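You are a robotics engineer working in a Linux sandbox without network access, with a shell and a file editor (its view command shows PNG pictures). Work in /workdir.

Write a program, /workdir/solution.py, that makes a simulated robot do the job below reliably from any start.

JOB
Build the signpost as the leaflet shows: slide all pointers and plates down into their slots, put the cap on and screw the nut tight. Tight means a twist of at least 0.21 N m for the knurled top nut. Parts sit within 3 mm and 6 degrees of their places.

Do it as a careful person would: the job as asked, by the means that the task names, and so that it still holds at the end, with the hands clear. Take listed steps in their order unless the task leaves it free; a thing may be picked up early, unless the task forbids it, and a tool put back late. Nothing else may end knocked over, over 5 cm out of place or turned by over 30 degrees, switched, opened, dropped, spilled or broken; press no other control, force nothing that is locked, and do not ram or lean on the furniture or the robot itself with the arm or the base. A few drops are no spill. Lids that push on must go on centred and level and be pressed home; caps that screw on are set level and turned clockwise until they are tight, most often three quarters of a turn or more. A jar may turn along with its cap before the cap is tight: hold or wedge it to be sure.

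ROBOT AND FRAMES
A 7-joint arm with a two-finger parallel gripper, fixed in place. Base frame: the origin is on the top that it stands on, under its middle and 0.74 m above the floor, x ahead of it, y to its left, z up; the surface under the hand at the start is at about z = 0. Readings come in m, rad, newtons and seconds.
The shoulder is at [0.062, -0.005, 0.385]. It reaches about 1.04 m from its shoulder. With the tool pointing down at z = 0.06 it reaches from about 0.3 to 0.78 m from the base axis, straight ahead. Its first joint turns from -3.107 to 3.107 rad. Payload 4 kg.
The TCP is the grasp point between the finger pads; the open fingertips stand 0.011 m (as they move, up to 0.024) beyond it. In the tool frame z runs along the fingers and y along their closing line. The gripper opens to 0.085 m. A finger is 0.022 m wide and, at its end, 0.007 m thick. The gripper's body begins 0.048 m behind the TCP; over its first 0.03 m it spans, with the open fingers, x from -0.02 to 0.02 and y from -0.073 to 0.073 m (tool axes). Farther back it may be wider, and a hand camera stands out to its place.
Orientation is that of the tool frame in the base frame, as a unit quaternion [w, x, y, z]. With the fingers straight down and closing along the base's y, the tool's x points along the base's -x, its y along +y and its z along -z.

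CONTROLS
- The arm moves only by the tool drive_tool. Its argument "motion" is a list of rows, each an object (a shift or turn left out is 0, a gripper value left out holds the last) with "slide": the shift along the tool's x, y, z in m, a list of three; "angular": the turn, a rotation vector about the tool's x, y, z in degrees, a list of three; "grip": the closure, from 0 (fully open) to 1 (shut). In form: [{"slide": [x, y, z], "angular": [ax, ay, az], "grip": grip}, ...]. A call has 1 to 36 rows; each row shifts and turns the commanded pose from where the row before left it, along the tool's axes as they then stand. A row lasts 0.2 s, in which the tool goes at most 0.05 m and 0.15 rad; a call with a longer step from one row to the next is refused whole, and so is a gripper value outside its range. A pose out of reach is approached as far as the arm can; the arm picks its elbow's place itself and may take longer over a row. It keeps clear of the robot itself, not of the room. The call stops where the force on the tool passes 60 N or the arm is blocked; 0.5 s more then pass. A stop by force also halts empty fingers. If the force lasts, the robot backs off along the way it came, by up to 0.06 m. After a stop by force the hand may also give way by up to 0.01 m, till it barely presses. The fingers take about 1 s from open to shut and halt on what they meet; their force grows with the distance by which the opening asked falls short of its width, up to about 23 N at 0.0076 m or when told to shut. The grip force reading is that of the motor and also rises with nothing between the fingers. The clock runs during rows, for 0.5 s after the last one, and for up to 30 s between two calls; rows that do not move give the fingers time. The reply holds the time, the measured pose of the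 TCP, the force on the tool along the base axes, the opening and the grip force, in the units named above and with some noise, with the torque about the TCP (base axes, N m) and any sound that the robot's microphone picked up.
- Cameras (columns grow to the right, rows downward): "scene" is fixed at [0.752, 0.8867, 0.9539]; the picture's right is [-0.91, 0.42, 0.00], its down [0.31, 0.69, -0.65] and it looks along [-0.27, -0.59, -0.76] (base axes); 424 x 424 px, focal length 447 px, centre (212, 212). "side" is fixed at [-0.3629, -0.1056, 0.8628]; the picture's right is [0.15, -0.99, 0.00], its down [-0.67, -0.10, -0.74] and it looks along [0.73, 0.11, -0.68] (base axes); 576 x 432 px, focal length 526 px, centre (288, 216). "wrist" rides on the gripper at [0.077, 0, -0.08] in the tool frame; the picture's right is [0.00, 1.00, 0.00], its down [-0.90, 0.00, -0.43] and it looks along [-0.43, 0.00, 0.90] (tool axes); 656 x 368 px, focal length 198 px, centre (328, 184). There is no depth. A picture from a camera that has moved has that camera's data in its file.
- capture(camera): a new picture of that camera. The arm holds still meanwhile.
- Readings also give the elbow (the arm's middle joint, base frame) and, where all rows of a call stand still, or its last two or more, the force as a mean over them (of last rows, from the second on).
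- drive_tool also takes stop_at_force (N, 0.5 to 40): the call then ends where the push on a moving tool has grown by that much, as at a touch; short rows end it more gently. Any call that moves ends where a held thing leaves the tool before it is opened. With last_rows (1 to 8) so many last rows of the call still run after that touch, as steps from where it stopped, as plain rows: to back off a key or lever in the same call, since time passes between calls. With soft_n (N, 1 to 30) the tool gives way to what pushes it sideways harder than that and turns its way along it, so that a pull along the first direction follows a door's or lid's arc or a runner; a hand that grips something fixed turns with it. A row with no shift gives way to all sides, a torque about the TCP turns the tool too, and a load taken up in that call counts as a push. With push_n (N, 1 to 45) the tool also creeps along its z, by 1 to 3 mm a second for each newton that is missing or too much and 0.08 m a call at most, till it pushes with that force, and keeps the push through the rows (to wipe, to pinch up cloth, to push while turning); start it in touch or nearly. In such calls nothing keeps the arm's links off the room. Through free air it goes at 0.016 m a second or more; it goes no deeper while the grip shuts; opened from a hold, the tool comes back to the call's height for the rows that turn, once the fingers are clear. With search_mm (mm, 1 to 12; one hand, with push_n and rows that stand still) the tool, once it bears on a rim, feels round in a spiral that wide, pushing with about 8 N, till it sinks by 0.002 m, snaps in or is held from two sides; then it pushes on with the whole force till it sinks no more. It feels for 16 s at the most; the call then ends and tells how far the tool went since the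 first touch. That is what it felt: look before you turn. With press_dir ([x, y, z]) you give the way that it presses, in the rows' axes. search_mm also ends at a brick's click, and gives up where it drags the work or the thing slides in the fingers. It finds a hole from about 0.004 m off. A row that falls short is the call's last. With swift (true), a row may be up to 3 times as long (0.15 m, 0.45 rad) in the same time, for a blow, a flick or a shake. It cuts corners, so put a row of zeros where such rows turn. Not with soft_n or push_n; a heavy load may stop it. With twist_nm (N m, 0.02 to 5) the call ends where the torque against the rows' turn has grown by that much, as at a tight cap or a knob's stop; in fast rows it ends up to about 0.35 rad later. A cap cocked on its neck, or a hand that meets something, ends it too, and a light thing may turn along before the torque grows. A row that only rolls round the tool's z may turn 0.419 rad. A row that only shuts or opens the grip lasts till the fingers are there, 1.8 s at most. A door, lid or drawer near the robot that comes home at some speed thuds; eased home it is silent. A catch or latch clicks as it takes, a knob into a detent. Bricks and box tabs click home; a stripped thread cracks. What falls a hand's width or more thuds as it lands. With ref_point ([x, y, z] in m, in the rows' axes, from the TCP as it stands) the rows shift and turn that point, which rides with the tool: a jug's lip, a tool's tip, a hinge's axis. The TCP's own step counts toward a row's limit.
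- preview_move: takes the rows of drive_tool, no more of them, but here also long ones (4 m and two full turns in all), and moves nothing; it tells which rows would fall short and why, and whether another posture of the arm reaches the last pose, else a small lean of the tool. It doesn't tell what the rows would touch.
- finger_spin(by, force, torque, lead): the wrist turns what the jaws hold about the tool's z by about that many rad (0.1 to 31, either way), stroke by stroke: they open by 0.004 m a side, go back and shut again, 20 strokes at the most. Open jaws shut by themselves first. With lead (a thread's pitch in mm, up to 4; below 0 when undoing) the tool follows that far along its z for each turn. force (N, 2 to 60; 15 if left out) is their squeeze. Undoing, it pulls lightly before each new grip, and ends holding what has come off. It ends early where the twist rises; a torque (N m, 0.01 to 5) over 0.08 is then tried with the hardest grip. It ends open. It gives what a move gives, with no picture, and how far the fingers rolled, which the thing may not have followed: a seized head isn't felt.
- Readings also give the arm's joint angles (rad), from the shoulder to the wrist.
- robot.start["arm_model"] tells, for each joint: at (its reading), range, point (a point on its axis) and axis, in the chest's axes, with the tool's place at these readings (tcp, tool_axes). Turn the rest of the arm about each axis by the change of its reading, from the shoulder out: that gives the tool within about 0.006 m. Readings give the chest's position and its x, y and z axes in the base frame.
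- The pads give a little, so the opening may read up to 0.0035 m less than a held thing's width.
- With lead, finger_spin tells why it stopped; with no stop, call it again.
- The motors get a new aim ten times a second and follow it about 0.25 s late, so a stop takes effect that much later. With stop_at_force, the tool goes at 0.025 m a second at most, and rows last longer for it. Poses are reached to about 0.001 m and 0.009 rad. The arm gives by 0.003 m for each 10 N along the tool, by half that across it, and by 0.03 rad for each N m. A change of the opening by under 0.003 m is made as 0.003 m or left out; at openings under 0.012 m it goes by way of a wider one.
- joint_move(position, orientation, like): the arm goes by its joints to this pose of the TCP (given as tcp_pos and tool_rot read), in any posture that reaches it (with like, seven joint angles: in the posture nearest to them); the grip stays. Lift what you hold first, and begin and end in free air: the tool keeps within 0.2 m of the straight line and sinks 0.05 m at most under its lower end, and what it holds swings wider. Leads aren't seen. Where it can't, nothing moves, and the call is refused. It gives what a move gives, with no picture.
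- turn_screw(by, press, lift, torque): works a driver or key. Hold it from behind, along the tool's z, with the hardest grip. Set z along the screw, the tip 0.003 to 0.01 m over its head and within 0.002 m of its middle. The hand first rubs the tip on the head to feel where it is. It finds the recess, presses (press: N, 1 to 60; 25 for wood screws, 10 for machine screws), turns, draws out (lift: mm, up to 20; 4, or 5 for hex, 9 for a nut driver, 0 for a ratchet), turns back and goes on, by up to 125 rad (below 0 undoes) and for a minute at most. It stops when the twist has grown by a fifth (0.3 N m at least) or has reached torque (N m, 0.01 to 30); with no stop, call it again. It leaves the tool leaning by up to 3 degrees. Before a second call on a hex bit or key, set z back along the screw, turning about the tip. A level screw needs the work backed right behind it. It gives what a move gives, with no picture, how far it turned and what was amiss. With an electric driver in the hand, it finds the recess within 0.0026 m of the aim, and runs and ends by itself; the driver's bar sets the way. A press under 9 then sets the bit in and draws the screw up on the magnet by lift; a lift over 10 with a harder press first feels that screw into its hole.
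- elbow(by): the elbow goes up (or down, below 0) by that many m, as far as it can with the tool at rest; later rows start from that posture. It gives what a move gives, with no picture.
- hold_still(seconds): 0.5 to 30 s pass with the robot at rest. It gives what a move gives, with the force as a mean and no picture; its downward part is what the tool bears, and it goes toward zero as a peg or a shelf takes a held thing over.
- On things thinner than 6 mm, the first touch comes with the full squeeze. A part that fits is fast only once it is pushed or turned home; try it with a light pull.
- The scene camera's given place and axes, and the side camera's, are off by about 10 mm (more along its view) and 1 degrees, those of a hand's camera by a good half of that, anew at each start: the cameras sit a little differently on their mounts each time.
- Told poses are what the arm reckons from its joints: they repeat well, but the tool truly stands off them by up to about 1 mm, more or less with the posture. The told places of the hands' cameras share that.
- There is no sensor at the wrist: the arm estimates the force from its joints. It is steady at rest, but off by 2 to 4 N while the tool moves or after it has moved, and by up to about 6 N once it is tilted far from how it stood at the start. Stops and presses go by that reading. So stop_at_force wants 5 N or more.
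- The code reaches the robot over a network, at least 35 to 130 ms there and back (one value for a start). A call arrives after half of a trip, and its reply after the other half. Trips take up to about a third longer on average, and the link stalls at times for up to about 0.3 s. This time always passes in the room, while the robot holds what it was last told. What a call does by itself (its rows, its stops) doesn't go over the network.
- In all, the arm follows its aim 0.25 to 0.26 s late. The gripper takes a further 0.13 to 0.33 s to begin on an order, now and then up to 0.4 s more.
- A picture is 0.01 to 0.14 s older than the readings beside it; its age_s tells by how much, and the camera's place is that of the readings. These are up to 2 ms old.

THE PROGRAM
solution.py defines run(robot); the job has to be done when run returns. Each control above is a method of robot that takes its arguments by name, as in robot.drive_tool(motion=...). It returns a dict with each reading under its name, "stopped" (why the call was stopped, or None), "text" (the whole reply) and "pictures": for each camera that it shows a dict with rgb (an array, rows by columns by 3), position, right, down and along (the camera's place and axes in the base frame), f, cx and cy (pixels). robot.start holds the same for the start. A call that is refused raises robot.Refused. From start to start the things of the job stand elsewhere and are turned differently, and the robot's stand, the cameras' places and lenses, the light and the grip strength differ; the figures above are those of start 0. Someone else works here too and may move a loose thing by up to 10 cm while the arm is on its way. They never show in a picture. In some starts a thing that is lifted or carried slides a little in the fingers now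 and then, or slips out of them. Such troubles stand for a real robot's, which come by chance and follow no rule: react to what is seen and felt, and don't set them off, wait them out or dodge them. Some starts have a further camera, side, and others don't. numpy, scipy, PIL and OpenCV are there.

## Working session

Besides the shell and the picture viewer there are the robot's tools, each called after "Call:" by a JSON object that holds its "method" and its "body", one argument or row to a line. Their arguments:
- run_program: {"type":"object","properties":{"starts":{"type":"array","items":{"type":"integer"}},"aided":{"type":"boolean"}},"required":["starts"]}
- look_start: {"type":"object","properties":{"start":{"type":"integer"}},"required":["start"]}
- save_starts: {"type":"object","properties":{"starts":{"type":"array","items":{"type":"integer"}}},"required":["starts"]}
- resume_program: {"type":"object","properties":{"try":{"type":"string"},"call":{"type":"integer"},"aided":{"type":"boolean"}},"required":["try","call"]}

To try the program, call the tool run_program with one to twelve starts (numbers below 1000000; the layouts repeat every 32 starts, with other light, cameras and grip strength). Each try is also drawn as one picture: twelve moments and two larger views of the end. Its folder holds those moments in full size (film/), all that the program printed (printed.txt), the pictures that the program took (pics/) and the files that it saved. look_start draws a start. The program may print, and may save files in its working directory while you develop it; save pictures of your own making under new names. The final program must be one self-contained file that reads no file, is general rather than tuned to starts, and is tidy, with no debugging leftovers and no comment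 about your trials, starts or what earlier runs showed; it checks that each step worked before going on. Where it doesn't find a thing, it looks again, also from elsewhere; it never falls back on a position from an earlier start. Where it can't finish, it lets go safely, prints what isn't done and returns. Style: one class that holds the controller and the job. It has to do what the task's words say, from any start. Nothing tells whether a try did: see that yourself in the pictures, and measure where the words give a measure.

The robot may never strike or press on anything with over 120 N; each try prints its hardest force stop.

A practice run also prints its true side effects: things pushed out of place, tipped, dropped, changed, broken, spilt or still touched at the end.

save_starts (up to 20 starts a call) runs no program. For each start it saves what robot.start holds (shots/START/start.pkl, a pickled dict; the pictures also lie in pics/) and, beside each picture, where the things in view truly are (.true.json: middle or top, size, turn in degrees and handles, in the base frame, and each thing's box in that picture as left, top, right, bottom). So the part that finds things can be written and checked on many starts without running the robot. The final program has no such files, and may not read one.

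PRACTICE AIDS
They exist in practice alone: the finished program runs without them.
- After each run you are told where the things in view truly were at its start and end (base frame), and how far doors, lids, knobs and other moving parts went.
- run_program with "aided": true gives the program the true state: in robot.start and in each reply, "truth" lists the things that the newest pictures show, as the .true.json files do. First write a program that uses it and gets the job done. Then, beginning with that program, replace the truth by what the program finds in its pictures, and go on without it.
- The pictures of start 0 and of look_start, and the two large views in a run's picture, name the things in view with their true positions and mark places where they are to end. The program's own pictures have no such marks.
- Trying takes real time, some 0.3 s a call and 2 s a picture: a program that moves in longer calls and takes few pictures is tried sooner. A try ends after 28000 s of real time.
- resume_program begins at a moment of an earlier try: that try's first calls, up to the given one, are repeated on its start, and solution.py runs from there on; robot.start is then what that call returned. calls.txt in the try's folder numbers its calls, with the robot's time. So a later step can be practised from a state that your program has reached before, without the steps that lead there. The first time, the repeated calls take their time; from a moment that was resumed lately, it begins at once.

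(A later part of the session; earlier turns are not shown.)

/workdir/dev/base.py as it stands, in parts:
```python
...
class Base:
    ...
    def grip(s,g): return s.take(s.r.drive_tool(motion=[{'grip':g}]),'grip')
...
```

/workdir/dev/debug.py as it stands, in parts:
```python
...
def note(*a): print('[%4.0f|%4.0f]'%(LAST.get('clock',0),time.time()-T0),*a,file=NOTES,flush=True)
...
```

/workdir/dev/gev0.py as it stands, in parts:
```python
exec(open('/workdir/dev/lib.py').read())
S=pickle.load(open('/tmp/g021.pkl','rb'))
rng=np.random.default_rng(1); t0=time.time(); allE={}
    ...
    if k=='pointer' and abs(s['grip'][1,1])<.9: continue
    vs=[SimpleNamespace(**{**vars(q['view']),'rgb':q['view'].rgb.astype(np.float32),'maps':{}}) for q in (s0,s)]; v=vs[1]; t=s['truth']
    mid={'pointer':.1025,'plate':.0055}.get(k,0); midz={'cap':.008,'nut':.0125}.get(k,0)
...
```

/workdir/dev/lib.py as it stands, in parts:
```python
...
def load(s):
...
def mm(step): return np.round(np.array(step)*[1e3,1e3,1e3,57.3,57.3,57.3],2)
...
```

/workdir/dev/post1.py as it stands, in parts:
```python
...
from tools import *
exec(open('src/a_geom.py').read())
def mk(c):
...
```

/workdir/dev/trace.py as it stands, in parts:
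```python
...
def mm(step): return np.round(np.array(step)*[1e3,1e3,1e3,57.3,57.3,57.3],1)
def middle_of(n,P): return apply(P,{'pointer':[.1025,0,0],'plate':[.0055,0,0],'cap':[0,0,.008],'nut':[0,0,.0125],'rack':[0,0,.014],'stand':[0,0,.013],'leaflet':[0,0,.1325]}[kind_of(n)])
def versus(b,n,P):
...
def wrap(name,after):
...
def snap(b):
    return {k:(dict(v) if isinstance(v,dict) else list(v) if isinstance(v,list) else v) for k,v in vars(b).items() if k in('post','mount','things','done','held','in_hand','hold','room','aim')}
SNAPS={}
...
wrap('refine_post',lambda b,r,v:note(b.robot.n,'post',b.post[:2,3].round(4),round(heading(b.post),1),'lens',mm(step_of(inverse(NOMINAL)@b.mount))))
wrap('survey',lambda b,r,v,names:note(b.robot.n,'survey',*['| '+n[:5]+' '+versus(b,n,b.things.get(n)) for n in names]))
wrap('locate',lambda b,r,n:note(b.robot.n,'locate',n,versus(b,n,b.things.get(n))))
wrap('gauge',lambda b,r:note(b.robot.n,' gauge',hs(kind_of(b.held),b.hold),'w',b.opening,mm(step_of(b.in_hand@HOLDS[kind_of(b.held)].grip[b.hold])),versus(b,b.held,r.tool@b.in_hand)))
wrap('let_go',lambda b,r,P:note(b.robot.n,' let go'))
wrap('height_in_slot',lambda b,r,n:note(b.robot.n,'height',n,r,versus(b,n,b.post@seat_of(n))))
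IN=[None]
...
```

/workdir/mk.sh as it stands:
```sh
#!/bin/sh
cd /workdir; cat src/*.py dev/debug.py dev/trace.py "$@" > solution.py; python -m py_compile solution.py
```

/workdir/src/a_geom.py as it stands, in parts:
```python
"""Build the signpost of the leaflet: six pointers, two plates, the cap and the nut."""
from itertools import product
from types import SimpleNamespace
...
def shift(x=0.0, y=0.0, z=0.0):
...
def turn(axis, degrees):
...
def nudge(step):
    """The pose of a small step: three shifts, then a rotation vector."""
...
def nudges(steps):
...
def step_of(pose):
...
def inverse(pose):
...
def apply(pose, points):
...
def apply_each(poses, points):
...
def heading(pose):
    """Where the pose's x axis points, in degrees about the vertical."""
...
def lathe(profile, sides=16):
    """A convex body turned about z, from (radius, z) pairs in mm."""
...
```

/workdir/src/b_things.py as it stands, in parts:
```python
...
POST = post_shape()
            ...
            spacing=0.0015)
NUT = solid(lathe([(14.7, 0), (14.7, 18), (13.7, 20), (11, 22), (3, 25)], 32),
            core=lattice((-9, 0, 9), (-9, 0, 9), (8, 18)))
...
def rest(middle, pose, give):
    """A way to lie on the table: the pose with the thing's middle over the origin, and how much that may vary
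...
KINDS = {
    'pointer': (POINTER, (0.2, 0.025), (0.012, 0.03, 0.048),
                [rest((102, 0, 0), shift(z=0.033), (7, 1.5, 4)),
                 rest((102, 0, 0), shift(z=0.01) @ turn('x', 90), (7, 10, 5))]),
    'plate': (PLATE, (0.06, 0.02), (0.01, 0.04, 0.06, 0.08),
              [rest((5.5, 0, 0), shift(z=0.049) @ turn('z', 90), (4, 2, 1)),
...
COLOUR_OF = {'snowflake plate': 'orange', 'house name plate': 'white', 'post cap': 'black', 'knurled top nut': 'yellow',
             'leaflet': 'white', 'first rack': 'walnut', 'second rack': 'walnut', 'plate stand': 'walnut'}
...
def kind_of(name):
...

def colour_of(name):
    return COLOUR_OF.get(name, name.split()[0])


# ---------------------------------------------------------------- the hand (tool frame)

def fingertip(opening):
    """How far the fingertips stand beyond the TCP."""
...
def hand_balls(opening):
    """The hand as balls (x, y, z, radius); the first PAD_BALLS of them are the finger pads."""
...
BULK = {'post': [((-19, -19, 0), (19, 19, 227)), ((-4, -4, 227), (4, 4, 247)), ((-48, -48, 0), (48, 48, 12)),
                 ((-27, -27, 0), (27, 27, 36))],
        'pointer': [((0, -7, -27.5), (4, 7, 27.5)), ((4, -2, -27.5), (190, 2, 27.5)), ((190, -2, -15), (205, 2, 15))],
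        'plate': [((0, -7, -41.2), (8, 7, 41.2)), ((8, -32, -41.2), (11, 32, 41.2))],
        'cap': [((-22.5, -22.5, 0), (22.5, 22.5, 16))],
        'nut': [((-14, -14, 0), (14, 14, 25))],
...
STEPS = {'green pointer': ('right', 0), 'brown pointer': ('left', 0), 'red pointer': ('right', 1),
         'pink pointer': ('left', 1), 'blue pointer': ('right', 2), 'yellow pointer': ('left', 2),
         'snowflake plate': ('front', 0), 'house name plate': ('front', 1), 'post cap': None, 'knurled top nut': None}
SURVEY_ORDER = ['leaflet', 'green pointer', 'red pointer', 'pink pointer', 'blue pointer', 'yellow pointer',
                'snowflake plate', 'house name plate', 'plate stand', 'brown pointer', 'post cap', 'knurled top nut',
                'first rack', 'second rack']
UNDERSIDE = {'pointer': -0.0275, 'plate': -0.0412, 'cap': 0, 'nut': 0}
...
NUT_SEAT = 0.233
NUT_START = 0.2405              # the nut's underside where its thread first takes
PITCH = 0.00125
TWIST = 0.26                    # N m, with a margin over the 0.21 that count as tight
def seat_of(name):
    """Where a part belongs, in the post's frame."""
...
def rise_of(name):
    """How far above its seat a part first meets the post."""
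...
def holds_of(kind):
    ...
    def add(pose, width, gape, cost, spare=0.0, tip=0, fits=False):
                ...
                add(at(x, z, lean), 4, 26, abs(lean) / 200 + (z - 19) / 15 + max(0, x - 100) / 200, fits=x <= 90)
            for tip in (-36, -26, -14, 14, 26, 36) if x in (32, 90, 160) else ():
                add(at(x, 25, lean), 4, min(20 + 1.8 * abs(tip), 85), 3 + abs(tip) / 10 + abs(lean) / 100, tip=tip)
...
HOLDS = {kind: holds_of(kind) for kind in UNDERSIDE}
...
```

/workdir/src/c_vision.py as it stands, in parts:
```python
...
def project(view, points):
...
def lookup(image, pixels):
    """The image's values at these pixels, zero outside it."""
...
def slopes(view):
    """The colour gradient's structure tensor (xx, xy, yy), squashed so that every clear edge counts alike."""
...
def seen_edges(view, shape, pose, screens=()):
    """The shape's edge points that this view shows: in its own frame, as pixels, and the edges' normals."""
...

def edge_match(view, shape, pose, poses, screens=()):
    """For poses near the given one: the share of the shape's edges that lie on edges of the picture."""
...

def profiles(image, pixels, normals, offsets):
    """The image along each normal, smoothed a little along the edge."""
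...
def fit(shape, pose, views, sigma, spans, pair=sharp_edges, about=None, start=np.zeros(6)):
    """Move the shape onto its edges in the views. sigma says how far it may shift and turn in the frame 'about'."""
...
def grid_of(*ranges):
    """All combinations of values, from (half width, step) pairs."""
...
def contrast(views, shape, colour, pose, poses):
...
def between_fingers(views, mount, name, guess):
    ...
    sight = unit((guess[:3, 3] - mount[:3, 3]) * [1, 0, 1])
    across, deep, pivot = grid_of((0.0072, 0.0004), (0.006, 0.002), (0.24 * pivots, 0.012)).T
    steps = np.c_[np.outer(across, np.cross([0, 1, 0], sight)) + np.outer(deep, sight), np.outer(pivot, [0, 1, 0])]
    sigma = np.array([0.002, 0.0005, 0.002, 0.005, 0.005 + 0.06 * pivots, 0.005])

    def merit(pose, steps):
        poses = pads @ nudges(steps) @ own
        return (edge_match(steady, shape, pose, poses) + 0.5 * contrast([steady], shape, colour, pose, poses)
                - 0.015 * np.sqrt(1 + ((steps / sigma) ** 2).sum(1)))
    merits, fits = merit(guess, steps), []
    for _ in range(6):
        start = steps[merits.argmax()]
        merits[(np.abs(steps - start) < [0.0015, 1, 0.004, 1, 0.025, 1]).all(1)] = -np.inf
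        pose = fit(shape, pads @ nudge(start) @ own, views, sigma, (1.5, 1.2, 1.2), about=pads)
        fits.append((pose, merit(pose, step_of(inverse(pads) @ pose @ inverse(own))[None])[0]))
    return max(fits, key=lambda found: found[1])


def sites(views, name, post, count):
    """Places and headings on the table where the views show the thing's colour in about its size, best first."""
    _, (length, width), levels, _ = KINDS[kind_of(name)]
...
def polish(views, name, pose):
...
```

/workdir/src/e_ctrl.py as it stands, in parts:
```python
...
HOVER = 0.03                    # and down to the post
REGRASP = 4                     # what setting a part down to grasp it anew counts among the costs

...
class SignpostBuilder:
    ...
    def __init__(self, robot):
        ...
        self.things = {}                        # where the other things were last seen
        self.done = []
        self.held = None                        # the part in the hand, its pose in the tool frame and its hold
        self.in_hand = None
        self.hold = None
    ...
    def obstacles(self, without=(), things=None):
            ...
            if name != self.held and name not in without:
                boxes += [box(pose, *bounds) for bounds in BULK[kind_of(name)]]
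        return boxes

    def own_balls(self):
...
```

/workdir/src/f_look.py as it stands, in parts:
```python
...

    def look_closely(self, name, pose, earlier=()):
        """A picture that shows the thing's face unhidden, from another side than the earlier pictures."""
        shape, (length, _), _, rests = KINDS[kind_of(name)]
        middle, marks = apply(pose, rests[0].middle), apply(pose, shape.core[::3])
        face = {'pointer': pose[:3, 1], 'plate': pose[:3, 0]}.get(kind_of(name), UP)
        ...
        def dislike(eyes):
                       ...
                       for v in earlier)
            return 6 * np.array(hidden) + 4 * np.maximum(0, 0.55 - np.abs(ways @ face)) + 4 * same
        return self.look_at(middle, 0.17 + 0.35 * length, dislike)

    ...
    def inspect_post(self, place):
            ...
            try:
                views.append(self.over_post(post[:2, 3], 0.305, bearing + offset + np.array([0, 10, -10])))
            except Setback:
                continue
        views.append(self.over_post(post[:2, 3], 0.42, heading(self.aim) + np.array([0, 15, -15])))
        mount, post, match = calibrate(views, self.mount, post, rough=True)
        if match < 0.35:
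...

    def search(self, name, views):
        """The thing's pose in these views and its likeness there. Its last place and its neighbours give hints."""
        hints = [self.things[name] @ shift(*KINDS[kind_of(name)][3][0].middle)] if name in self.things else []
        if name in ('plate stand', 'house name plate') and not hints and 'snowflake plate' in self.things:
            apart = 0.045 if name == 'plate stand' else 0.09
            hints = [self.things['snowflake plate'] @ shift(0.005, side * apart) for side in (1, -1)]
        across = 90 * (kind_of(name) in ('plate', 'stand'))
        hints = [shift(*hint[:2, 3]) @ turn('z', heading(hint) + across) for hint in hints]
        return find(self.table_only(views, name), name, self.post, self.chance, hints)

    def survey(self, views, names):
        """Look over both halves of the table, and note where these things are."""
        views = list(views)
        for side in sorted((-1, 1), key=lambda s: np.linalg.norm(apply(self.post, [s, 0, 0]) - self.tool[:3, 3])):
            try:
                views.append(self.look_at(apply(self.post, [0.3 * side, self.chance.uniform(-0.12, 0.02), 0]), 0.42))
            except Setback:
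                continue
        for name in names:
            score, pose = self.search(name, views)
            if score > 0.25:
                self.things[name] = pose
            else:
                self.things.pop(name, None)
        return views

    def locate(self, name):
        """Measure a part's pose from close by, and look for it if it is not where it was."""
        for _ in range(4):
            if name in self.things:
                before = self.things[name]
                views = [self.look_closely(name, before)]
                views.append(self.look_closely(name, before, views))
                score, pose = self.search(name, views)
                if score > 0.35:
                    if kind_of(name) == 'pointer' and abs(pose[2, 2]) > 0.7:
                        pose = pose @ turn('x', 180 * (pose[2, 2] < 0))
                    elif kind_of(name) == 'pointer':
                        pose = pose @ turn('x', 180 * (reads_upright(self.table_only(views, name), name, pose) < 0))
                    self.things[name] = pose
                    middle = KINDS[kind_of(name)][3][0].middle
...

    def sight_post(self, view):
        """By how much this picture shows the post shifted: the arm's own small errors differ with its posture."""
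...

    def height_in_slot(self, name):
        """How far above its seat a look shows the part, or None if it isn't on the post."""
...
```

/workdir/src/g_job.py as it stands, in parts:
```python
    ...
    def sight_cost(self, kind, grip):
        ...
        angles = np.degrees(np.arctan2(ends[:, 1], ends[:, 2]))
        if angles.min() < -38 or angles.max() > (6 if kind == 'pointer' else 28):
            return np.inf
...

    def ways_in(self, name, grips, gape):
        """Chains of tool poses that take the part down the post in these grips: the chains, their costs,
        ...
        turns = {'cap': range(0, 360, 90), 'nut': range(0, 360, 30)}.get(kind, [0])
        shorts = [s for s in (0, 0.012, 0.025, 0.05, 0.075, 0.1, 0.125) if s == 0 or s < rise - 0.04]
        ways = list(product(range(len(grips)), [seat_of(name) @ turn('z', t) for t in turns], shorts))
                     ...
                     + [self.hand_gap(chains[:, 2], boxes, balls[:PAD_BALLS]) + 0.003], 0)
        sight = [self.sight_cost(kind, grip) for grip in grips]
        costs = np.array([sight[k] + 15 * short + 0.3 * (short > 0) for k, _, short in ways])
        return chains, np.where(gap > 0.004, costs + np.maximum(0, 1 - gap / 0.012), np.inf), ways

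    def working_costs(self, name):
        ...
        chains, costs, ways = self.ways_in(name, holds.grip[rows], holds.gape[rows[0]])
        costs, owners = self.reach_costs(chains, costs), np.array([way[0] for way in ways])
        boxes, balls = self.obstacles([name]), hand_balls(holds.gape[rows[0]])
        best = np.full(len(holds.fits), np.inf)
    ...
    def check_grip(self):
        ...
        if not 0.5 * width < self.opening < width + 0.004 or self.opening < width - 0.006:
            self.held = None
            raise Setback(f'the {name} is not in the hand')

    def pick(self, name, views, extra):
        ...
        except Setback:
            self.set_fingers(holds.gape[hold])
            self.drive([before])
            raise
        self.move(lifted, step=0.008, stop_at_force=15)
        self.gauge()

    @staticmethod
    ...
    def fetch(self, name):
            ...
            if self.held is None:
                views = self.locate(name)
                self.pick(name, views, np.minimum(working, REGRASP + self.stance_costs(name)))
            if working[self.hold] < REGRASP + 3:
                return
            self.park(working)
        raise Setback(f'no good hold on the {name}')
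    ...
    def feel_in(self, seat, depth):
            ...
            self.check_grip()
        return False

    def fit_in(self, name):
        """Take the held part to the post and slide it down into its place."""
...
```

View /tmp/o.png

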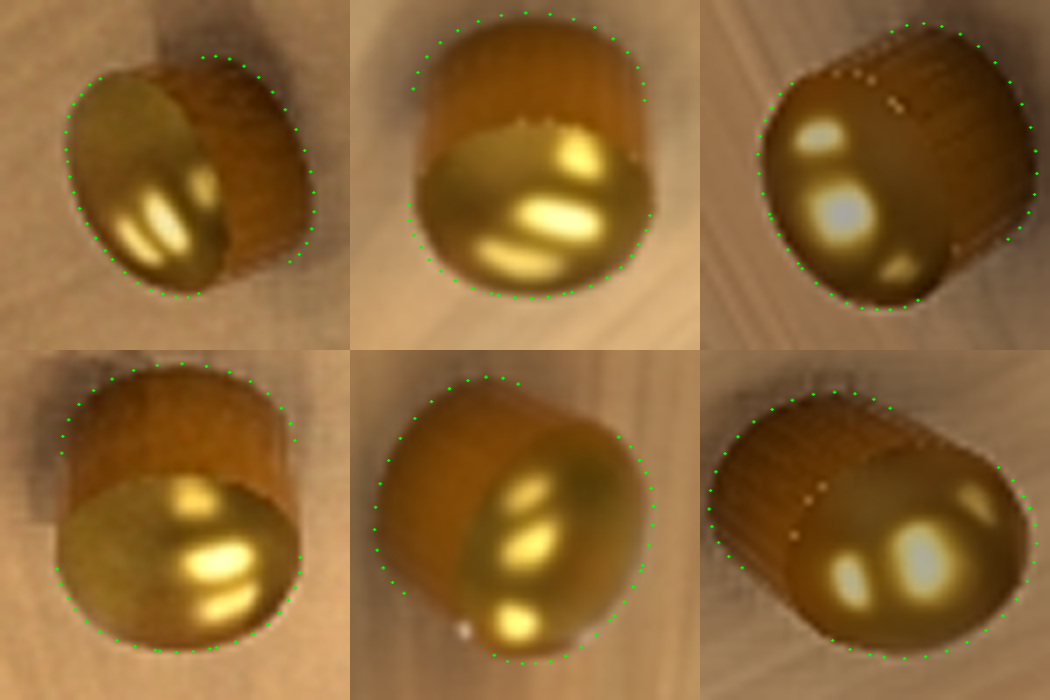

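```bash
cd /workdir; export OMP_NUM_THREADS=1 OPENBLAS_NUM_THREADS=1
python - <<'E'
def sub(path,old,new,count=1):
    s=open(path).read(); assert old in s,(path,old); open(path,'w').write(s.replace(old,new,count))
def cut(path,a,b,new):
    s=open(path).read(); i=s.index(a); j=s.index(b,i) if b else len(s); open(path,'w').write(s[:i]+new+s[j:])

sub('src/b_things.py',"lathe([(14.7, 0), (14.7, 18), (13.7, 20), (11, 22), (3, 25)], 32)","lathe([(14.55, 0), (14.55, 18), (13.5, 20), (10.6, 22), (3, 25)], 32)")
sub('src/b_things.py',"""                 rest((102, 0, 0), shift(z=0.01) @ turn('x', 90), (7, 10, 5))]),""","""                 rest((102, 0, 0), shift(z=0.01) @ turn('x', 90), (7, 10, 5))]),""")
sub('src/b_things.py',"""            for tip in (-36, -26,""","""            if x in (42, 90, 160) and lean > 20:
                add(turn('x', 180) @ at(x, 19, lean), 4, 26, 1)
            for tip in (-36, -26,""")

cut('src/c_vision.py',"    across, deep, pivot = grid_of","def sites(",'''    across, deep, pivot = grid_of((0.0072, 0.0004), (0.006, 0.002), (0.24 * pivots, 0.012)).T
    steps = np.c_[np.outer(across, np.cross([0, 1, 0], sight)) + np.outer(deep, sight), np.outer(pivot, [0, 1, 0])]
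    sigma = np.array([0.002, 0.0005, 0.002, 0.005, 0.06, 0.005] if pivots else [0.002, 0.0005, 0.0003, 0, 0, 0]) + 1e-5

    def merit(pose, steps):
        poses = pads @ nudges(steps) @ own
        return (edge_match(steady, shape, pose, poses) + 0.5 * contrast([steady], shape, colour, pose, poses)
                - 0.015 * np.sqrt(1 + ((steps / sigma) ** 2).sum(1)))
    merits, fits = merit(guess, steps), []
    for _ in range(6):
        start = steps[merits.argmax()]
        merits[(np.abs(steps - start) < [0.0015, 1, 0.004, 1, 0.025, 1]).all(1)] = -np.inf
        pose = fit(shape, pads @ nudge(start) @ own, views, sigma, (1.5, 1.2, 1.2), about=pads)
        shown = len(seen_edges(steady, shape, pose)[0]) / max(len(seen_edges(steady, shape, guess)[0]), 1)
        fits.append((pose, min(shown, 1) ** 0.5 * merit(pose, step_of(inverse(pads) @ pose @ inverse(own))[None])[0]))
    return max(fits, key=lambda found: found[1])


''')

# ---- controller
sub('src/e_ctrl.py',"""        self.done = []
""","""        self.done = []
        self.on_post = None                     # the part that went to the post and is yet to be checked there
""")
sub('src/e_ctrl.py',"""                boxes += [box(pose, *bounds) for bounds in BULK[kind_of(name)]]
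        return boxes""","""                lifts = np.arange(0, rise_of(name) + 0.01, 0.02) if name == self.on_post else [0]
                boxes += [box(shift(z=up) @ pose, *bounds) for up in lifts for bounds in BULK[kind_of(name)]]
        return boxes""")

# ---- looking
sub('src/f_look.py',"def look_closely(self, name, pose, earlier=()):","def look_closely(self, name, pose, earlier=(), from_the_side=False):")
sub('src/f_look.py',"""            return 6 * np.array(hidden) + 4 * np.maximum(0, 0.55 - np.abs(ways @ face)) + 4 * same
""","""            return (6 * np.array(hidden) + 4 * np.maximum(0, 0.55 - np.abs(ways @ face)) + 4 * same
                    + 6 * from_the_side * ways[:, 2])
""")
cut('src/f_look.py',"    def search(","    def sight_post(",'''    def search(self, name, views):
        """The thing's likeness in these views and its pose. Its last place and its neighbours give hints."""
        views, last = self.table_only(views, name), self.things.get(name)
        hints = [] if last is None else [last @ shift(*KINDS[kind_of(name)][3][0].middle)]
        if name in ('plate stand', 'house name plate') and not hints and 'snowflake plate' in self.things:
            apart = 0.045 if name == 'plate stand' else 0.09
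            hints = [self.things['snowflake plate'] @ shift(0.005, side * apart) for side in (1, -1)]
        across = 90 * (kind_of(name) in ('plate', 'stand'))
        hints = [shift(*hint[:2, 3]) @ turn('z', heading(hint) + across) for hint in hints]
        found = [find(views, name, self.post, self.chance, hints)] + ([] if last is None else [polish(views, name, last)])
        score, pose = max(found, key=lambda t: t[0])
        if pose is not None and kind_of(name) == 'pointer':
            expected = 0.5 * pose[2, 2] + (0 if last is None else 0.5 * pose[:3, 2] @ last[:3, 2])
            pose = pose @ turn('x', 180 * (reads_upright(views, name, pose) + 0.02 * expected < 0))
        return score, pose

    def survey(self, views, names):
        """Look over both halves of the table and note where these things are. Gives those that are in doubt."""
        views, doubtful = list(views), []
        for side in sorted((-1, 1), key=lambda s: np.linalg.norm(apply(self.post, [s, 0, 0]) - self.tool[:3, 3])):
            try:
                views.append(self.look_at(apply(self.post, [0.3 * side, self.chance.uniform(-0.12, 0.02), 0]), 0.42))
            except Setback:
                continue
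        for name in names:
            self.things.pop(name, None)
            score, pose = self.search(name, views)
            if score > 0.25:
                self.things[name] = pose
            if score < 0.45:
                doubtful.append(name)
        return doubtful

    def locate(self, name):
        """Measure a part's pose from close by, and look for it if it is not where it was. Gives the pictures."""
        views = []
        for _ in range(5):
            if name in self.things:
                before = self.things[name]
                views = [self.look_closely(name, before)]
                views.append(self.look_closely(name, before, views))
                score, pose = self.search(name, views)
                if score > 0.35:
                    self.things[name] = pose
                    if np.linalg.norm(middle_of(name, pose) - middle_of(name, before)) < 0.05:
                        self.check_neighbours(name, views)
                        return views
                    continue
            self.survey(views, [name])
        raise Setback(f'the {name} was not found')

    def check_neighbours(self, name, views):
        """Correct the places of the loose things round a part, where its pictures show them elsewhere."""
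        for other in STEPS:
            if other not in (name, *self.done) and other in self.things:
                if np.linalg.norm(middle_of(other, self.things[other]) - middle_of(name, self.things[name])) < 0.16:
                    there, _ = polish(self.table_only(views, other), other, self.things[other])
                    score, pose = self.search(other, views) if there < 0.3 else (0, None)
                    if score > 0.5:
                        self.things[other] = pose

    def gauge(self):
        """Measure how the held part sits between the fingers."""
        for _ in range(2):
            views = [self.look()]
            aside = np.array([self.aim @ shift(x, y, -0.008) for x, y in product((0.008, -0.008), repeat=2)])
            self.move(aside[self.hand_gap(aside, self.obstacles(), self.own_balls()).argmax()])
            views.append(self.look())
            self.check_grip()
            pose, match = between_fingers(views, self.mount, self.held, self.in_hand)
            if match > 0.25:
                self.in_hand = pose
            if match > 0.5:
                return

''')
cut('src/f_look.py',"    def height_in_slot(",None,'''    def height_on_post(self, name):
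        """How far above its seat the part shows, or None if it isn't on the post."""
        shape, seat = KINDS[kind_of(name)][0], self.post @ seat_of(name)
        heights = np.arange(-0.003, rise_of(name), 0.001)
        poses, views = np.array([shift(z=h) @ seat for h in heights]), []
        for _ in range(3):
            views.append(self.look_closely(name, seat, views, from_the_side=True))
            scores = (contrast(views[-1:], shape, colour_of(name), seat, poses)
                      + edge_match(views[-1], shape, seat, poses, [(POST, self.post)]))
            if scores.max() > 0.55:
                return heights[scores.argmax()]
        return None
''')
sub('src/b_things.py','''def colour_of(name):
    return COLOUR_OF.get(name, name.split()[0])
''','''def colour_of(name):
    return COLOUR_OF.get(name, name.split()[0])


def middle_of(name, pose):
    return apply(pose, KINDS[kind_of(name)][3][0].middle)
''')
sub('src/f_look.py',"""        shape, (length, _), _, rests = KINDS[kind_of(name)]
        middle, marks = apply(pose, rests[0].middle), apply(pose, shape.core[::3])""","""        shape, (length, _), _, _ = KINDS[kind_of(name)]
        middle, marks = middle_of(name, pose), apply(pose, shape.core[::3])""")
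sub('src/f_look.py',"hints = [] if last is None else [last @ shift(*KINDS[kind_of(name)][3][0].middle)]","hints = [] if last is None else [last @ shift(*middle_of(name, np.eye(4)))]")

# ---- job
cut('src/g_job.py',"        if angles.min() < -38","    def ways_in(",'''        ahead = camera[0, 3]
        edge_on = (-0.013 if kind == 'pointer' else -0.006) < ahead < 0.022
        if edge_on or angles.min() < -38 or angles.max() > (6 if kind == 'pointer' else 28):
            return np.inf
        if kind == 'plate':
            return abs(ahead) / 0.1
        return abs(ahead + 0.03) / 0.04 + (ahead > 0) + (max(0, grip[0, 3] - 0.04) / 0.03) ** 1.5

''')
sub('src/g_job.py',"if s == 0 or s < rise - 0.04]","if s == 0 or s < rise - ENGAGED]")
sub('src/g_job.py',"""        sight = [self.sight_cost(kind, grip) for grip in grips]
        costs = np.array([sight[k] + 15 * short + 0.3 * (short > 0) for k, _, short in ways])
""","""        costs = np.array([15 * short + 0.3 * (short > 0) + (short > rise - 0.055 > 0) for _, _, short in ways])
""")
sub('src/g_job.py',"""        costs, owners = self.reach_costs(chains, costs), np.array([way[0] for way in ways])
""","""        owners = np.array([way[0] for way in ways])
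        sight = np.array([self.sight_cost(kind_of(name), grip) for grip in holds.grip[rows]])
        costs = self.reach_costs(chains, costs + sight[owners])
""")
sub('src/e_ctrl.py',"REGRASP = 4 ","ENGAGED = 0.04                  # a T that is this deep in its slot slides on by itself\nREGRASP = 4 ")
sub('src/g_job.py',"""            self.held = None
            raise Setback(f'the {name} is not in the hand')""","""            if name != self.on_post:
                last = self.tool @ self.in_hand
                self.things[name] = shift(*middle_of(name, last)[:2]) @ turn('z', heading(last)) @ KINDS[kind_of(name)][3][0].pose
            self.held = None
            raise Setback(f'the {name} is not in the hand')""")
sub('src/g_job.py',"""            self.set_fingers(holds.gape[hold])
            self.drive([before])
            raise
        self.move(lifted, step=0.008, stop_at_force=15)
        self.gauge()
""","""            self.things[name] = pose
            self.set_fingers(holds.gape[hold])
            self.drive([before])
            raise
        self.move(lifted, step=0.008, stop_at_force=15)
        self.check_grip()
""")
sub('src/g_job.py',"""        return False

    def fit_in""","""        if 0.001 < error[2] < 0.008:            # it bears on the rim too soon, so it hangs lower in the fingers
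            self.in_hand = self.in_hand @ shift(z=-error[2])
        return False

    def fit_in""")
cut('src/g_job.py',"    def fit_in(",None,'''    def over_seat(self, name):
        """Bring the held part over its place. Gives its seat, and how far above it the hand is to let go."""
        chains, costs, ways = self.ways_in(name, [inverse(self.in_hand)], HOLDS[kind_of(name)].gape[self.hold])
        _, seat, short = ways[self.go_to_best(chains, costs, 1)]
        return seat, NUT_START - NUT_SEAT if kind_of(name) == 'nut' else short

    def fit_in(self, name):
        """Take the held part to the post and slide it down as far as the hand can follow."""
        rise = rise_of(name)
        self.over_seat(name)
        for _ in range(3):
            self.gauge()
            seat, short = self.over_seat(name)

            def height():
                return (self.tool @ self.in_hand)[2, 3] - seat[2, 3]
            self.on_post, self.things[name] = name, self.post @ seat
            if self.feel_in(seat, rise - 0.002 if kind_of(name) == 'cap' else 0.005):
                self.drive([shift(z=short - height() - 0.001) @ self.tool @ inverse(self.tool) @ self.aim], step=0.005, stop_at_force=7)
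                self.check_grip()
                if height() < max(short + 0.004, rise - 0.055):
                    return self.let_go(self.post @ seat)
            self.move(shift(z=rise + HOVER - height()) @ self.aim, step=0.005)
            self.on_post = None
        self.park(self.working_costs(name))
        raise Setback(f'the {name} would not go in')

    def press_down(self, name, height):
        """Push a part that hangs in its slot down with the shut fingers, close to the post."""
        kind = kind_of(name)
        top = self.post @ seat_of(name) @ shift(z=-UNDERSIDE.get(kind) or 0.016)
        ways = list(product({'pointer': (0.024, 0.034, 0.045), 'plate': (0.0095,)}.get(kind, (0.018,)),
                            (-0.024, 0, 0.024) if kind == 'plate' else (0,), range(-20, 61, 10), range(0, 360, 90)))
        at = np.array([top @ shift(x, y) @ turn('y', 180 + lean) @ turn('z', roll) @ shift(z=-fingertip(0))
                       for x, y, lean, roll in ways])
        chains = np.stack([shift(z=height + 0.02) @ at, shift(z=height / 2) @ at, at], 1)
        gap = np.min([self.hand_gap(chains[:, k], self.obstacles([name]), hand_balls(0)) for k in range(3)], 0)
        costs = [30 * (x + abs(y)) + abs(lean) / 30 + (roll % 180 > 0) for x, y, lean, roll in ways]
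        self.set_fingers(0)
        chain = chains[self.go_to_best(chains, np.where(gap > 0.003, costs, np.inf))]
        self.drive([shift(z=-0.002) @ chain[2]], step=0.005, stop_at_force=12)
        self.move(chain[0])

    def screw(self, height):
        """Turn the nut, which sits this far above the cap, on by some turns. Tells whether it has come tight."""
        level = NUT_SEAT + np.clip(height, 0, NUT_START - NUT_SEAT) + fingertip(0.03) + 0.005
        at = np.array([self.post @ shift(z=level) @ turn('z', t) @ turn('x', 180) for t in range(0, 360, 15)])
        chains = np.stack([shift(z=BACK) @ at, at], 1)
        angles, costs = self.posture_costs(chains)
        self.set_fingers(HOLDS['nut'].gape[0])
        roll = np.abs(angles[np.arange(len(at)), costs.argmin(1), 0, 6])
        self.move(at[self.go_to_best(chains, roll)], step=0.008, stop_at_force=8)
        stopped = self.read(self.robot.finger_spin(by=15, torque=TWIST, lead=1000 * PITCH))['stopped']
        tight = 'torque asked' in (stopped or '')
        if tight:
            self.read(self.robot.finger_spin(by=0.5, torque=1.4 * TWIST, lead=1000 * PITCH))
        self.aim = self.tool
        self.set_fingers(HOLDS['nut'].gape[0])
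        self.move(shift(z=BACK) @ self.aim)
        return tight

    def send_home(self, name):
        """Look how the part sits on the post, and press or screw it down until it is home."""
        loose = kind_of(name) == 'nut'
        for _ in range(8 if loose else 3):
            height = self.height_on_post(name)
            if height is None:
                self.on_post = None
                del self.things[name]
                raise Setback(f'the {name} is not on the post')
            if height < 0.0025 and not loose:
                self.on_post = None
                return
            if kind_of(name) == 'nut':
                loose = not self.screw(height)
            else:
                self.press_down(name, height)
        raise Setback(f'the {name} did not go home')

    # ------------------------------------------------------------ the job

    def get_bearings(self):
        """Find the post and everything round it."""
        views = self.find_post()
        doubtful = self.survey(views, SURVEY_ORDER)
        self.refine_post(views)
        for name in doubtful:
            if name in STEPS:
                try:
                    self.locate(name)
                except Setback:
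                    continue                    # it may show once the parts round it are gone

    def build(self, name):
        """One part of the leaflet's steps."""
        if self.held not in (None, name):
            self.park(self.working_costs(self.held))
        if self.on_post != name:
            while self.held is None and (other := self.in_the_way(name)):
                self.clear_away(other)
            self.fetch(name)
            self.fit_in(name)
        self.send_home(name)
        self.done.append(name)

    def recover(self):
        """After a setback: get the hand into free air, and see whether it still holds its part."""
        if self.held:
            with suppress(Setback):
                self.check_grip()
        if self.held and self.on_post:
            self.drive([shift(z=rise_of(self.held) + HOVER + seat_of(self.held)[2, 3] - (self.tool @ self.in_hand)[2, 3])
                        @ self.aim], step=0.005, stop_at_force=20)
            self.on_post = None
        else:
            ways = np.array([shift(z=0.03) @ self.aim, self.aim @ shift(z=-0.03)])
            self.drive([ways[self.hand_gap(ways, self.obstacles(), self.own_balls()).argmax()]], step=0.01, stop_at_force=10)

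    def attempt(self, step, *given):
        """Take up to five goes at a step. Tells whether one worked."""
        for _ in range(5):
            try:
                step(*given)
                return True
            except (Setback, self.robot.Refused) as setback:
                self.report(setback)
                self.recover()
        return False

    def report(self, setback):
        print(f'Setback: {setback}.')

    def put_down(self):
        """Leave nothing in the hand."""
        if self.held:
            self.park(np.full(len(HOLDS[kind_of(self.held)].cost), np.inf))

    def work(self):
        if not (self.attempt(self.get_bearings) and all(self.attempt(self.build, name) for name in STEPS)):
            self.attempt(self.put_down)
            print('Not done:', ', '.join(name for name in STEPS if name not in self.done))


def run(robot):
    SignpostBuilder(robot).work()
''')
sub('src/g_job.py',"shift(z=short - height() - 0.001) @ self.tool @ inverse(self.tool) @ self.aim","shift(z=short - height() - 0.001) @ self.aim")
sub('src/a_geom.py',"from itertools import product","from contextlib import suppress\nfrom itertools import product")
sub('src/f_look.py',"""            try:
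                views.append(self.look_at(apply(self.post, [0.3 * side, self.chance.uniform(-0.12, 0.02), 0]), 0.42))
            except Setback:
                continue
""","""            with suppress(Setback):
                views.append(self.look_at(apply(self.post, [0.3 * side, self.chance.uniform(-0.12, 0.02), 0]), 0.42))
""")
sub('src/f_look.py',"""            try:
                views.append(self.over_post(post[:2, 3], 0.305, bearing + offset + np.array([0, 10, -10])))
            except Setback:
                continue
""","""            with suppress(Setback):
                views.append(self.over_post(post[:2, 3], 0.305, bearing + offset + np.array([0, 10, -10])))
""")
sub('src/g_job.py',"""                try:
                    self.locate(name)
                except Setback:
                    continue                    # it may show once the parts round it are gone
""","""                with suppress(Setback):         # it may show once the parts round it are gone
                    self.locate(name)
""")

# ---- trace
sub('dev/trace.py',"def middle_of(n,P): return apply(P,","def mid_true(n,P): return apply(P,")
s=open('dev/trace.py').read().replace("middle_of(n,P)","mid_true(n,P)")
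s=s.replace("versus(b,b.held,r.tool@b.in_hand)))","versus(b,b.held,b.tool@b.in_hand),'m',*MATCH) or MATCH.clear())\nMATCH=[]\n_bf=between_fingers\ndef between_fingers(*a):\n    r=_bf(*a); MATCH.append(round(r[1],2)); return r")
s=s.replace("wrap('height_in_slot',lambda b,r,n:note(b.robot.n,'height',n,r,","wrap('height_on_post',lambda b,r,n:note(b.robot.n,'height',n,r and round(r*1000),")
s=s.replace("""wrap('survey',lambda b,r,v,names:note(b.robot.n,'survey',*['| '+n[:5]+' '+versus(b,n,b.things.get(n)) for n in names]))""",
"""SC={}; RU={}
_ru=reads_upright
def reads_upright(v,n,P):
    r=_ru(v,n,P); RU[n]=round(float(r),3); return r
wrap('search',lambda b,r,n,v:SC.__setitem__(n,round(float(r[0]),2)))
def off(b,n):
    t=b.robot.truth.get(n); P=b.things.get(n)
    return P is None or SC[n]<.45 or (t is not None and np.abs(mid_true(n,P)-t['centre']).max()>.012)
wrap('survey',lambda b,r,v,names:note(b.robot.n,'survey',*['| '+n[:5]+' %.2f '%SC[n]+versus(b,n,b.things.get(n)) for n in names if len(names)==1 or off(b,n)]))
wrap('press_down',lambda b,r,n,h:note(b.robot.n,'PRESSED',n,h))
wrap('screw',lambda b,r,h:note(b.robot.n,' screw',r))""")
s=s.replace("note(b.robot.n,'locate',n,versus(b,n,b.things.get(n)))","note(b.robot.n,'locate',n,versus(b,n,b.things.get(n)),SC[n],RU.get(n,''))")
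s=s.replace("'held','in_hand',","'held','on_post','in_hand',")
open('dev/trace.py','w').write(s)
E
sed -n 1,60p dev/plan1.py; ./mk.sh dev/full.py; python dev/gev0.py | tail -6
```

```text
exec(open('/workdir/dev/lib.py').read())
def world(s):
    L=load(s)
    if L['post'] is None: return None,None
    b=SignpostBuilder(Fake(L['start'])); P=b.post=L['post']; b.mount=L['mount']
    b.room=[TABLE,box(P,(-2000,430,0),(2000,1000,2000))]+[box(P,*bd) for bd in BULK['post']]
    for n,t in L['truth'].items():
        if n in STEPS:
            Q=truth_pose(t)
            if t['tilt']>45: Q=Q@turn('x',90); Q[2,3]=max(Q[2,3],.005)
            b.things[n]=Q
    b.things['leaflet']=truth_pose(L['truth']['leaflet'])@shift(z=-.1325)
    b.things['plate stand']=truth_pose(L['truth']['plate stand'])@shift(z=-.013)
    R={tuple(np.round(t['centre'],1)):t for p in L['views'] for t in p['truth'] or [] if t['name']=='pointer stand'}
    for n,t in zip(('first rack','second rack'),R.values()): b.things[n]=truth_pose(t)@shift(z=-.014)
    return L,b
def hs(kind,h):
    H=HOLDS[kind]; g=H.grip[h]; z=-g[:3,2]
    return '(x%.0f l%.0f%s%s%s)'%(g[0,3]*1000,np.degrees(np.arctan2(z[0],np.hypot(z[1],z[2]))),'' if H.fits[h] else '*',' edge' if kind=='pointer' and H.width[h]>.01 else '',' tip' if H.tipped[h,2,2]<1 else '')
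def sim_pick(b,n,extra):
    ch,c=b.pick_costs(n,b.things[n],b.obstacles([n])); k=b.choose(ch,c+extra,b.obstacles(),hand_balls(.05))
    if k is None: raise Setback('NOHOLD '+n)
    b.held,b.hold,b.in_hand=n,k[0],inverse(HOLDS[kind_of(n)].grip[k[0]]); b.angles=k[1]; b.tool=ch[k[0],2]; b.opening=HOLDS[kind_of(n)].width[k[0]]
    return hs(kind_of(n),k[0])
def sim_park(b,w):
    ch,c,ps=b.parking_costs(b.held,w); k=b.choose(ch,c,b.obstacles(),b.own_balls(),.3)
    if k is None: raise Setback('NOPARK '+b.held)
    b.things[b.held]=ps[k[0]]; b.held=None; b.angles=k[1]
    return 'park%.0f'%c[k[0]]
if __name__=='__main__':
  for s in eval(sys.argv[1]):
    L,b=world(s)
    if b is None: continue
    out=[]; t0=time.time()
    for n in STEPS:
        o=n[:3]+':'
        try:
            for _ in range(5):
                x=b.in_the_way(n)
                if not x: break
                o+='[clear '+x[:5]+sim_pick(b,x,b.stance_costs(x))+sim_park(b,b.working_costs(x))+']'
            for _ in range(4):
                w=b.working_costs(n)
                o+=sim_pick(b,n,np.minimum(w,REGRASP+b.stance_costs(n)))
                if w[b.hold]<REGRASP+3: break
                o+=sim_park(b,w)
            else: raise Setback('NOGOOD')
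            ch,c,ways=b.ways_in(n,[inverse(b.in_hand)],HOLDS[kind_of(n)].gape[b.hold]); k=b.choose(ch,c,b.obstacles(),b.own_balls())
            if k is None: raise Setback('NOWAYIN')
            o+='%.0f'%(ways[k[0]][2]*1000)
        except (Setback,StopIteration) as e: o+=' !!'+repr(e)
        b.held=None; b.things[n]=b.post@seat_of(n); b.done.append(n); out.append(o)
    print(s,'%.0fs'%(time.time()-t0),' '.join(out),flush=True)
pointer other 27 [ 0.21 -0.23  0.21  0.96] [3.07 8.65 5.92 1.12] 10 0.22
pointer back 69 [0.46 0.07 0.22 0.82] [0.97 3.1  1.2  1.17] 7 0.34
plate 24 [ 0.22 -0.58  0.23  0.86] [ 7.93  3.42 11.31  1.01] 6 0.6
cap 9 [-0.11  0.04 -0.61  1.14] [0.68 2.23 1.26 1.19] 1 1.09
nut 15 [-0.22 -0.25  0.32  1.1 ] [2.34 1.38 0.49 1.22] 3 0.98
40.75468611717224
```

```bash
cd /workdir; export OMP_NUM_THREADS=1 OPENBLAS_NUM_THREADS=1
cat > /tmp/s.py <<'E'
src=open('/workdir/dev/lib.py').read()
exec(src)
import inspect
code=open('/workdir/src/c_vision.py').read(); a=code.index('def between_fingers'); code=code[a:code.index('def sites(')]
exec(code.replace("    return max(fits","    for p,m in fits: print('  ',mm(step_of(inverse(pads)@p@inverse(own))),round(m,2),len(seen_edges(steady,shape,p)[0]),edge_match(steady,shape,p,p[None]).round(2),contrast([steady],shape,colour,p,p[None]).round(2))\n    print(len(seen_edges(steady,shape,guess)[0]),merit(guess,np.zeros((1,6))))\n    return max(fits"))
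S=pickle.load(open('/tmp/g021.pkl','rb'))
for key in sys.argv[1:]:
    r,n=key.split(':'); i=[i for i,s in enumerate(S) if s['run'].endswith(r) and s['n']==int(n)][0]; s=S[i]
    for pair in ((S[i-1],s),(s,s)):
        vs=[SimpleNamespace(**{**vars(q['view']),'rgb':q['view'].rgb.astype(np.float32),'maps':{}}) for q in pair]
        between_fingers(vs,s['mount'],s['name'],inverse(s['grip']))
E
python /tmp/s.py t0:304 t0:341
```

```text
   [ 2.92  0.09  2.37  0.05 11.63 -0.04] 0.61 70 [0.57] [0.48]
   [ 2.44  0.09  3.14  0.05 11.77 -0.04] 0.62 69 [0.58] [0.5]
   [ 4.3   0.08 -0.09 -0.   10.95  0.01] 0.61 108 [0.49] [0.35]
   [ 0.22  0.08  5.96  0.11 11.53 -0.1 ] 0.75 110 [0.57] [0.51]
   [ 5.4   0.07 -1.19  0.   11.35  0.  ] 0.7 105 [0.54] [0.46]
   [ 1.32  0.08 -2.26  0.03 -0.17 -0.05] 0.67 105 [0.6] [0.2]
106 [0.63533258]
   [ 2.51  0.09  3.16  0.05 12.01 -0.04] 0.68 68 [0.62] [0.59]
   [ 2.92  0.1   2.25  0.05 11.5  -0.05] 0.87 107 [0.6] [0.64]
   [ 4.34  0.09 -0.14  0.   11.06 -0.  ] 0.72 108 [0.53] [0.48]
   [ 0.22  0.08  6.15  0.04 12.11 -0.04] 0.66 69 [0.62] [0.56]
   [ 5.25  0.07 -1.27  0.02 11.36 -0.01] 0.76 105 [0.55] [0.55]
   [ 1.51  0.07 -2.52  0.05 -0.09 -0.05] 0.71 105 [0.63] [0.22]
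106 [0.66709041]
   [0.04 0.11 0.18 0.02 0.22 0.04] 0.64 111 [0.45] [0.42]
   [ 1.83  0.02 -2.23 -0.01 -0.04  0.09] 0.63 107 [0.45] [0.43]
   [-1.19  0.08 -4.35 -0.01 -9.62  0.03] 0.62 66 [0.44] [0.83]
   [-3.06  0.13 -2.02  0.02 -9.56  0.01] 0.67 70 [0.46] [0.84]
   [-0.33  0.1  -1.97  0.01 -4.08  0.  ] 0.6 107 [0.37] [0.52]
   [-1.66  0.16  2.33  0.02  0.25  0.  ] 0.63 112 [0.45] [0.41]
109 [0.65420697]
   [ 0.13  0.13 -0.25  0.02 -0.36  0.01] 0.76 108 [0.52] [0.52]
   [-1.92  0.23  2.4   0.01 -0.07 -0.06] 0.74 109 [0.51] [0.52]
   [ 1.83  0.03 -2.42 -0.02 -0.38  0.1 ] 0.71 105 [0.51] [0.49]
   [ 0.93  0.13 -1.51  0.   -0.82 -0.07] 0.72 105 [0.51] [0.49]
   [ 0.86  0.13  0.03  0.02  1.55 -0.01] 0.58 122 [0.38] [0.45]
   [-1.5   0.13  3.05  0.03  1.94  0.02] 0.55 128 [0.38] [0.4]
109 [0.75363503]
```

```bash
cd /workdir; export OMP_NUM_THREADS=1 OPENBLAS_NUM_THREADS=1
cat > dev/ed.py <<'E'
def sub(path,old,new,count=1):
    s=open(path).read(); assert old in s,(path,old); open(path,'w').write(s.replace(old,new,count))
def cut(path,a,b,new):
    s=open(path).read(); i=s.index(a); j=s.index(b,i) if b else len(s); open(path,'w').write(s[:i]+new+s[j:])
E
python - <<'E'
exec(open('dev/ed.py').read())
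cut('src/c_vision.py',"def edge_match(","def profiles(",'''def on_edge(view, pixels, normals):
    """How clearly the picture has an edge with these normals at these pixels (1 at best)."""
    tensor, (nx, ny) = lookup(slopes(view), pixels), normals.T
    across = tensor[..., 0] * nx * nx + 2 * tensor[..., 1] * nx * ny + tensor[..., 2] * ny * ny
    return 1.5 * across - 0.5 * (tensor[..., 0] + tensor[..., 2])


def edge_match(view, shape, pose, poses, screens=()):
    """For poses near the given one: the share of the shape's edges that lie on edges of the picture."""
    own, _, normals = seen_edges(view, shape, pose, screens)
    if len(own) < 8:
        return np.zeros(len(poses))
    return on_edge(view, project(view, apply_each(poses, own)), normals).mean(1)


''')
cut('src/c_vision.py',"    across, deep, pivot = grid_of","def sites(",'''    sigma = np.array([0.002, 0.0005, 0.002, 0.005, 0.06, 0.005] if pivots else [0.002, 0.0005, 0.0003, 0, 0, 0]) + 1e-5
    across, deep, pivot = grid_of((0.0072, 0.0004), (0.006, 0.002), (0.012 * pivots, 0.012)).T
    band = np.c_[np.outer(across, np.cross([0, 1, 0], sight)) + np.outer(deep, sight), np.outer(pivot, [0, 1, 0])]

    def doubt(steps):
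        return WP * np.sqrt(1 + ((steps / sigma) ** 2).sum(-1))

    def outline(pose):
        """The shape's edge points, each place in the picture counted once."""
        _, pixels, normals = seen_edges(steady, shape, pose)
        single = np.unique((pixels / 2).round(), axis=0, return_index=True)[1]
        return pixels[single], normals[single]

    size, fits = max(len(outline(guess)[0]), 1), []
    for middle in grid_of((0.252 * pivots, 0.036)) * np.eye(6)[4]:
        near, poses = pads @ nudge(middle) @ own, pads @ nudges(middle + band) @ own
        merits = (edge_match(steady, shape, near, poses) + WC * contrast([steady], shape, colour, near, poses)
                  - doubt(middle + band))
        pose = fit(shape, poses[merits.argmax()], views, sigma, (1.5, 1.2, 1.2), about=pads)
        explained = (on_edge(steady, *outline(pose)) - WN).sum() / size
        fits.append((pose, explained + WN - doubt(step_of(inverse(pads) @ pose @ inverse(own)))))
    return max(fits, key=lambda found: found[1])


WC,WP,WN=0.3,0.015,0.25
''')
E
sed -i "s/for q in (s0,s)\]/for q in ((s,s) if SAME else (s0,s))]/; s/^rng=/SAME=0; exec(sys.argv[1])\nrng=/" dev/gev0.py
python dev/gev0.py pass & python dev/gev0.py SAME=1 > /tmp/b.txt; wait; echo; cat /tmp/b.txt
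```

```text
021_start0 432 knurle cam 52 tilt 0 [-1.1  0.9  0.5  0.8] [-2.7 -1.3  0.5  0.9] [-2.6 -2.1  0.5  0.8]
021_start2 65 green  cam -32 tilt 3 [ 1.7 -0.9 -1.3  0.5] [ 1.1  3.  -2.   0.5] [ 1.4  1.3 -2.3  0.5]
021_start2 105 brown  cam 16 tilt 5 [ 0.3  5.3 -4.2  0.2] [ 0.3  5.6 -4.3  0.2] [ 0.1  0.1 -4.2  0.2]
021_start4 46 pink p cam 223 tilt 0 [ 0.3 -0.1  0.4  0.5] [ 0.5 -4.4  3.6  0.5] [-0.2  4.   3.4  0.5]
021_start8 71 green  cam -32 tilt 0 [ 0.6 -0.1  0.1  0.7] [ 0.7 -0.7  0.2  0.8] [ 0.6 -0.3  2.6  0.8]
pointer other 27 [-0.2  -0.56  0.23  0.67] [0.52 4.12 3.81 0.88] 5 0.23
pointer back 69 [0.43 0.12 0.18 0.67] [0.98 1.89 0.89 0.78] 3 0.42
plate 24 [ 0.32 -0.33  0.12  0.51] [0.89 3.06 0.77 0.58] 0 0.37
cap 9 [-0.11  0.37 -0.79  0.75] [0.69 1.16 1.01 0.78] 0 0.67
nut 15 [-0.17 -0.25  0.32  0.72] [2.24 1.54 0.49 0.85] 2 0.61
49.31391906738281

021_start0 165 red po cam 19 tilt 0 [-0.2 -0.8  3.   0.7] [-0.2 -0.7  3.1  0.8] [-0.3 -1.2  3.1  0.8]
021_start0 202 pink p cam -18 tilt 0 [-0.2 -9.7  3.6  0.6] [-0.7 -7.1  3.3  0.6] [-0.2 -9.9  3.6  0.6]
021_start0 237 blue p cam -18 tilt 0 [ 0.5 -1.5  0.3  0.7] [-0.8 -8.9  4.1  0.6] [-0.7 -9.3  4.2  0.7]
021_start0 432 knurle cam 52 tilt 0 [-1.2  0.9  0.5  0.8] [-2.7 -1.3  0.5  0.9] [-2.5 -2.1  0.5  0.8]
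021_start2 153 brown  cam -5 tilt 180 [ 0.3 -8.1  2.   0.6] [ 0.3 -8.3  2.1  0.7] [-0.1 -4.2  1.7  0.5]
021_start4 46 pink p cam 223 tilt 0 [ 0.3 -0.2  0.4  0.6] [ 0.2 -2.1  1.2  0.5] [-0.5  3.9  4.3  0.5]
021_start4 253 pink p cam -24 tilt 1 [ -0.6 -11.6   3.6   0.6] [ -0.  -13.8   3.9   0.7] [ -0.7 -11.3   3.6   0.6]
021_start7 179 blue p cam -19 tilt 0 [-0.  -8.8  4.   0.6] [ 0.1 -9.3  4.   0.6] [  0.5 -11.5   4.2   0.6]
021_start7 450 knurle cam 79 tilt 0 [-2.7 -1.8  0.5  0.8] [-1.9 -0.8  0.5  0.8] [-1.8 -0.6  0.5  0.8]
021_start8 128 brown  cam -19 tilt 0 [ -0.6 -11.9   4.3   0.7] [ -0.5 -12.    4.4   0.8] [ -1.  -10.3   4.1   0.7]
021_start8 234 blue p cam -19 tilt 0 [-0.4 -9.3  4.1  0.6] [-0.7 -7.9  3.9  0.6] [0.5 0.1 0.1 0.6]
pointer other 27 [-0.17 -1.19  0.52  0.74] [0.49 3.99 3.03 0.9 ] 7 0.43
pointer back 69 [ 0.33 -0.25  0.32  0.72] [1.04 9.97 4.03 0.88] 16 0.52
plate 24 [ 0.39 -0.2   0.07  0.59] [0.87 2.46 0.76 0.62] 0 0.45
cap 9 [-0.12  0.11 -0.19  0.75] [0.72 2.03 1.16 0.83] 0 0.68
nut 15 [-0.23 -0.32  0.32  0.77] [2.65 1.65 0.49 0.83] 3 0.71
49.67097282409668
```

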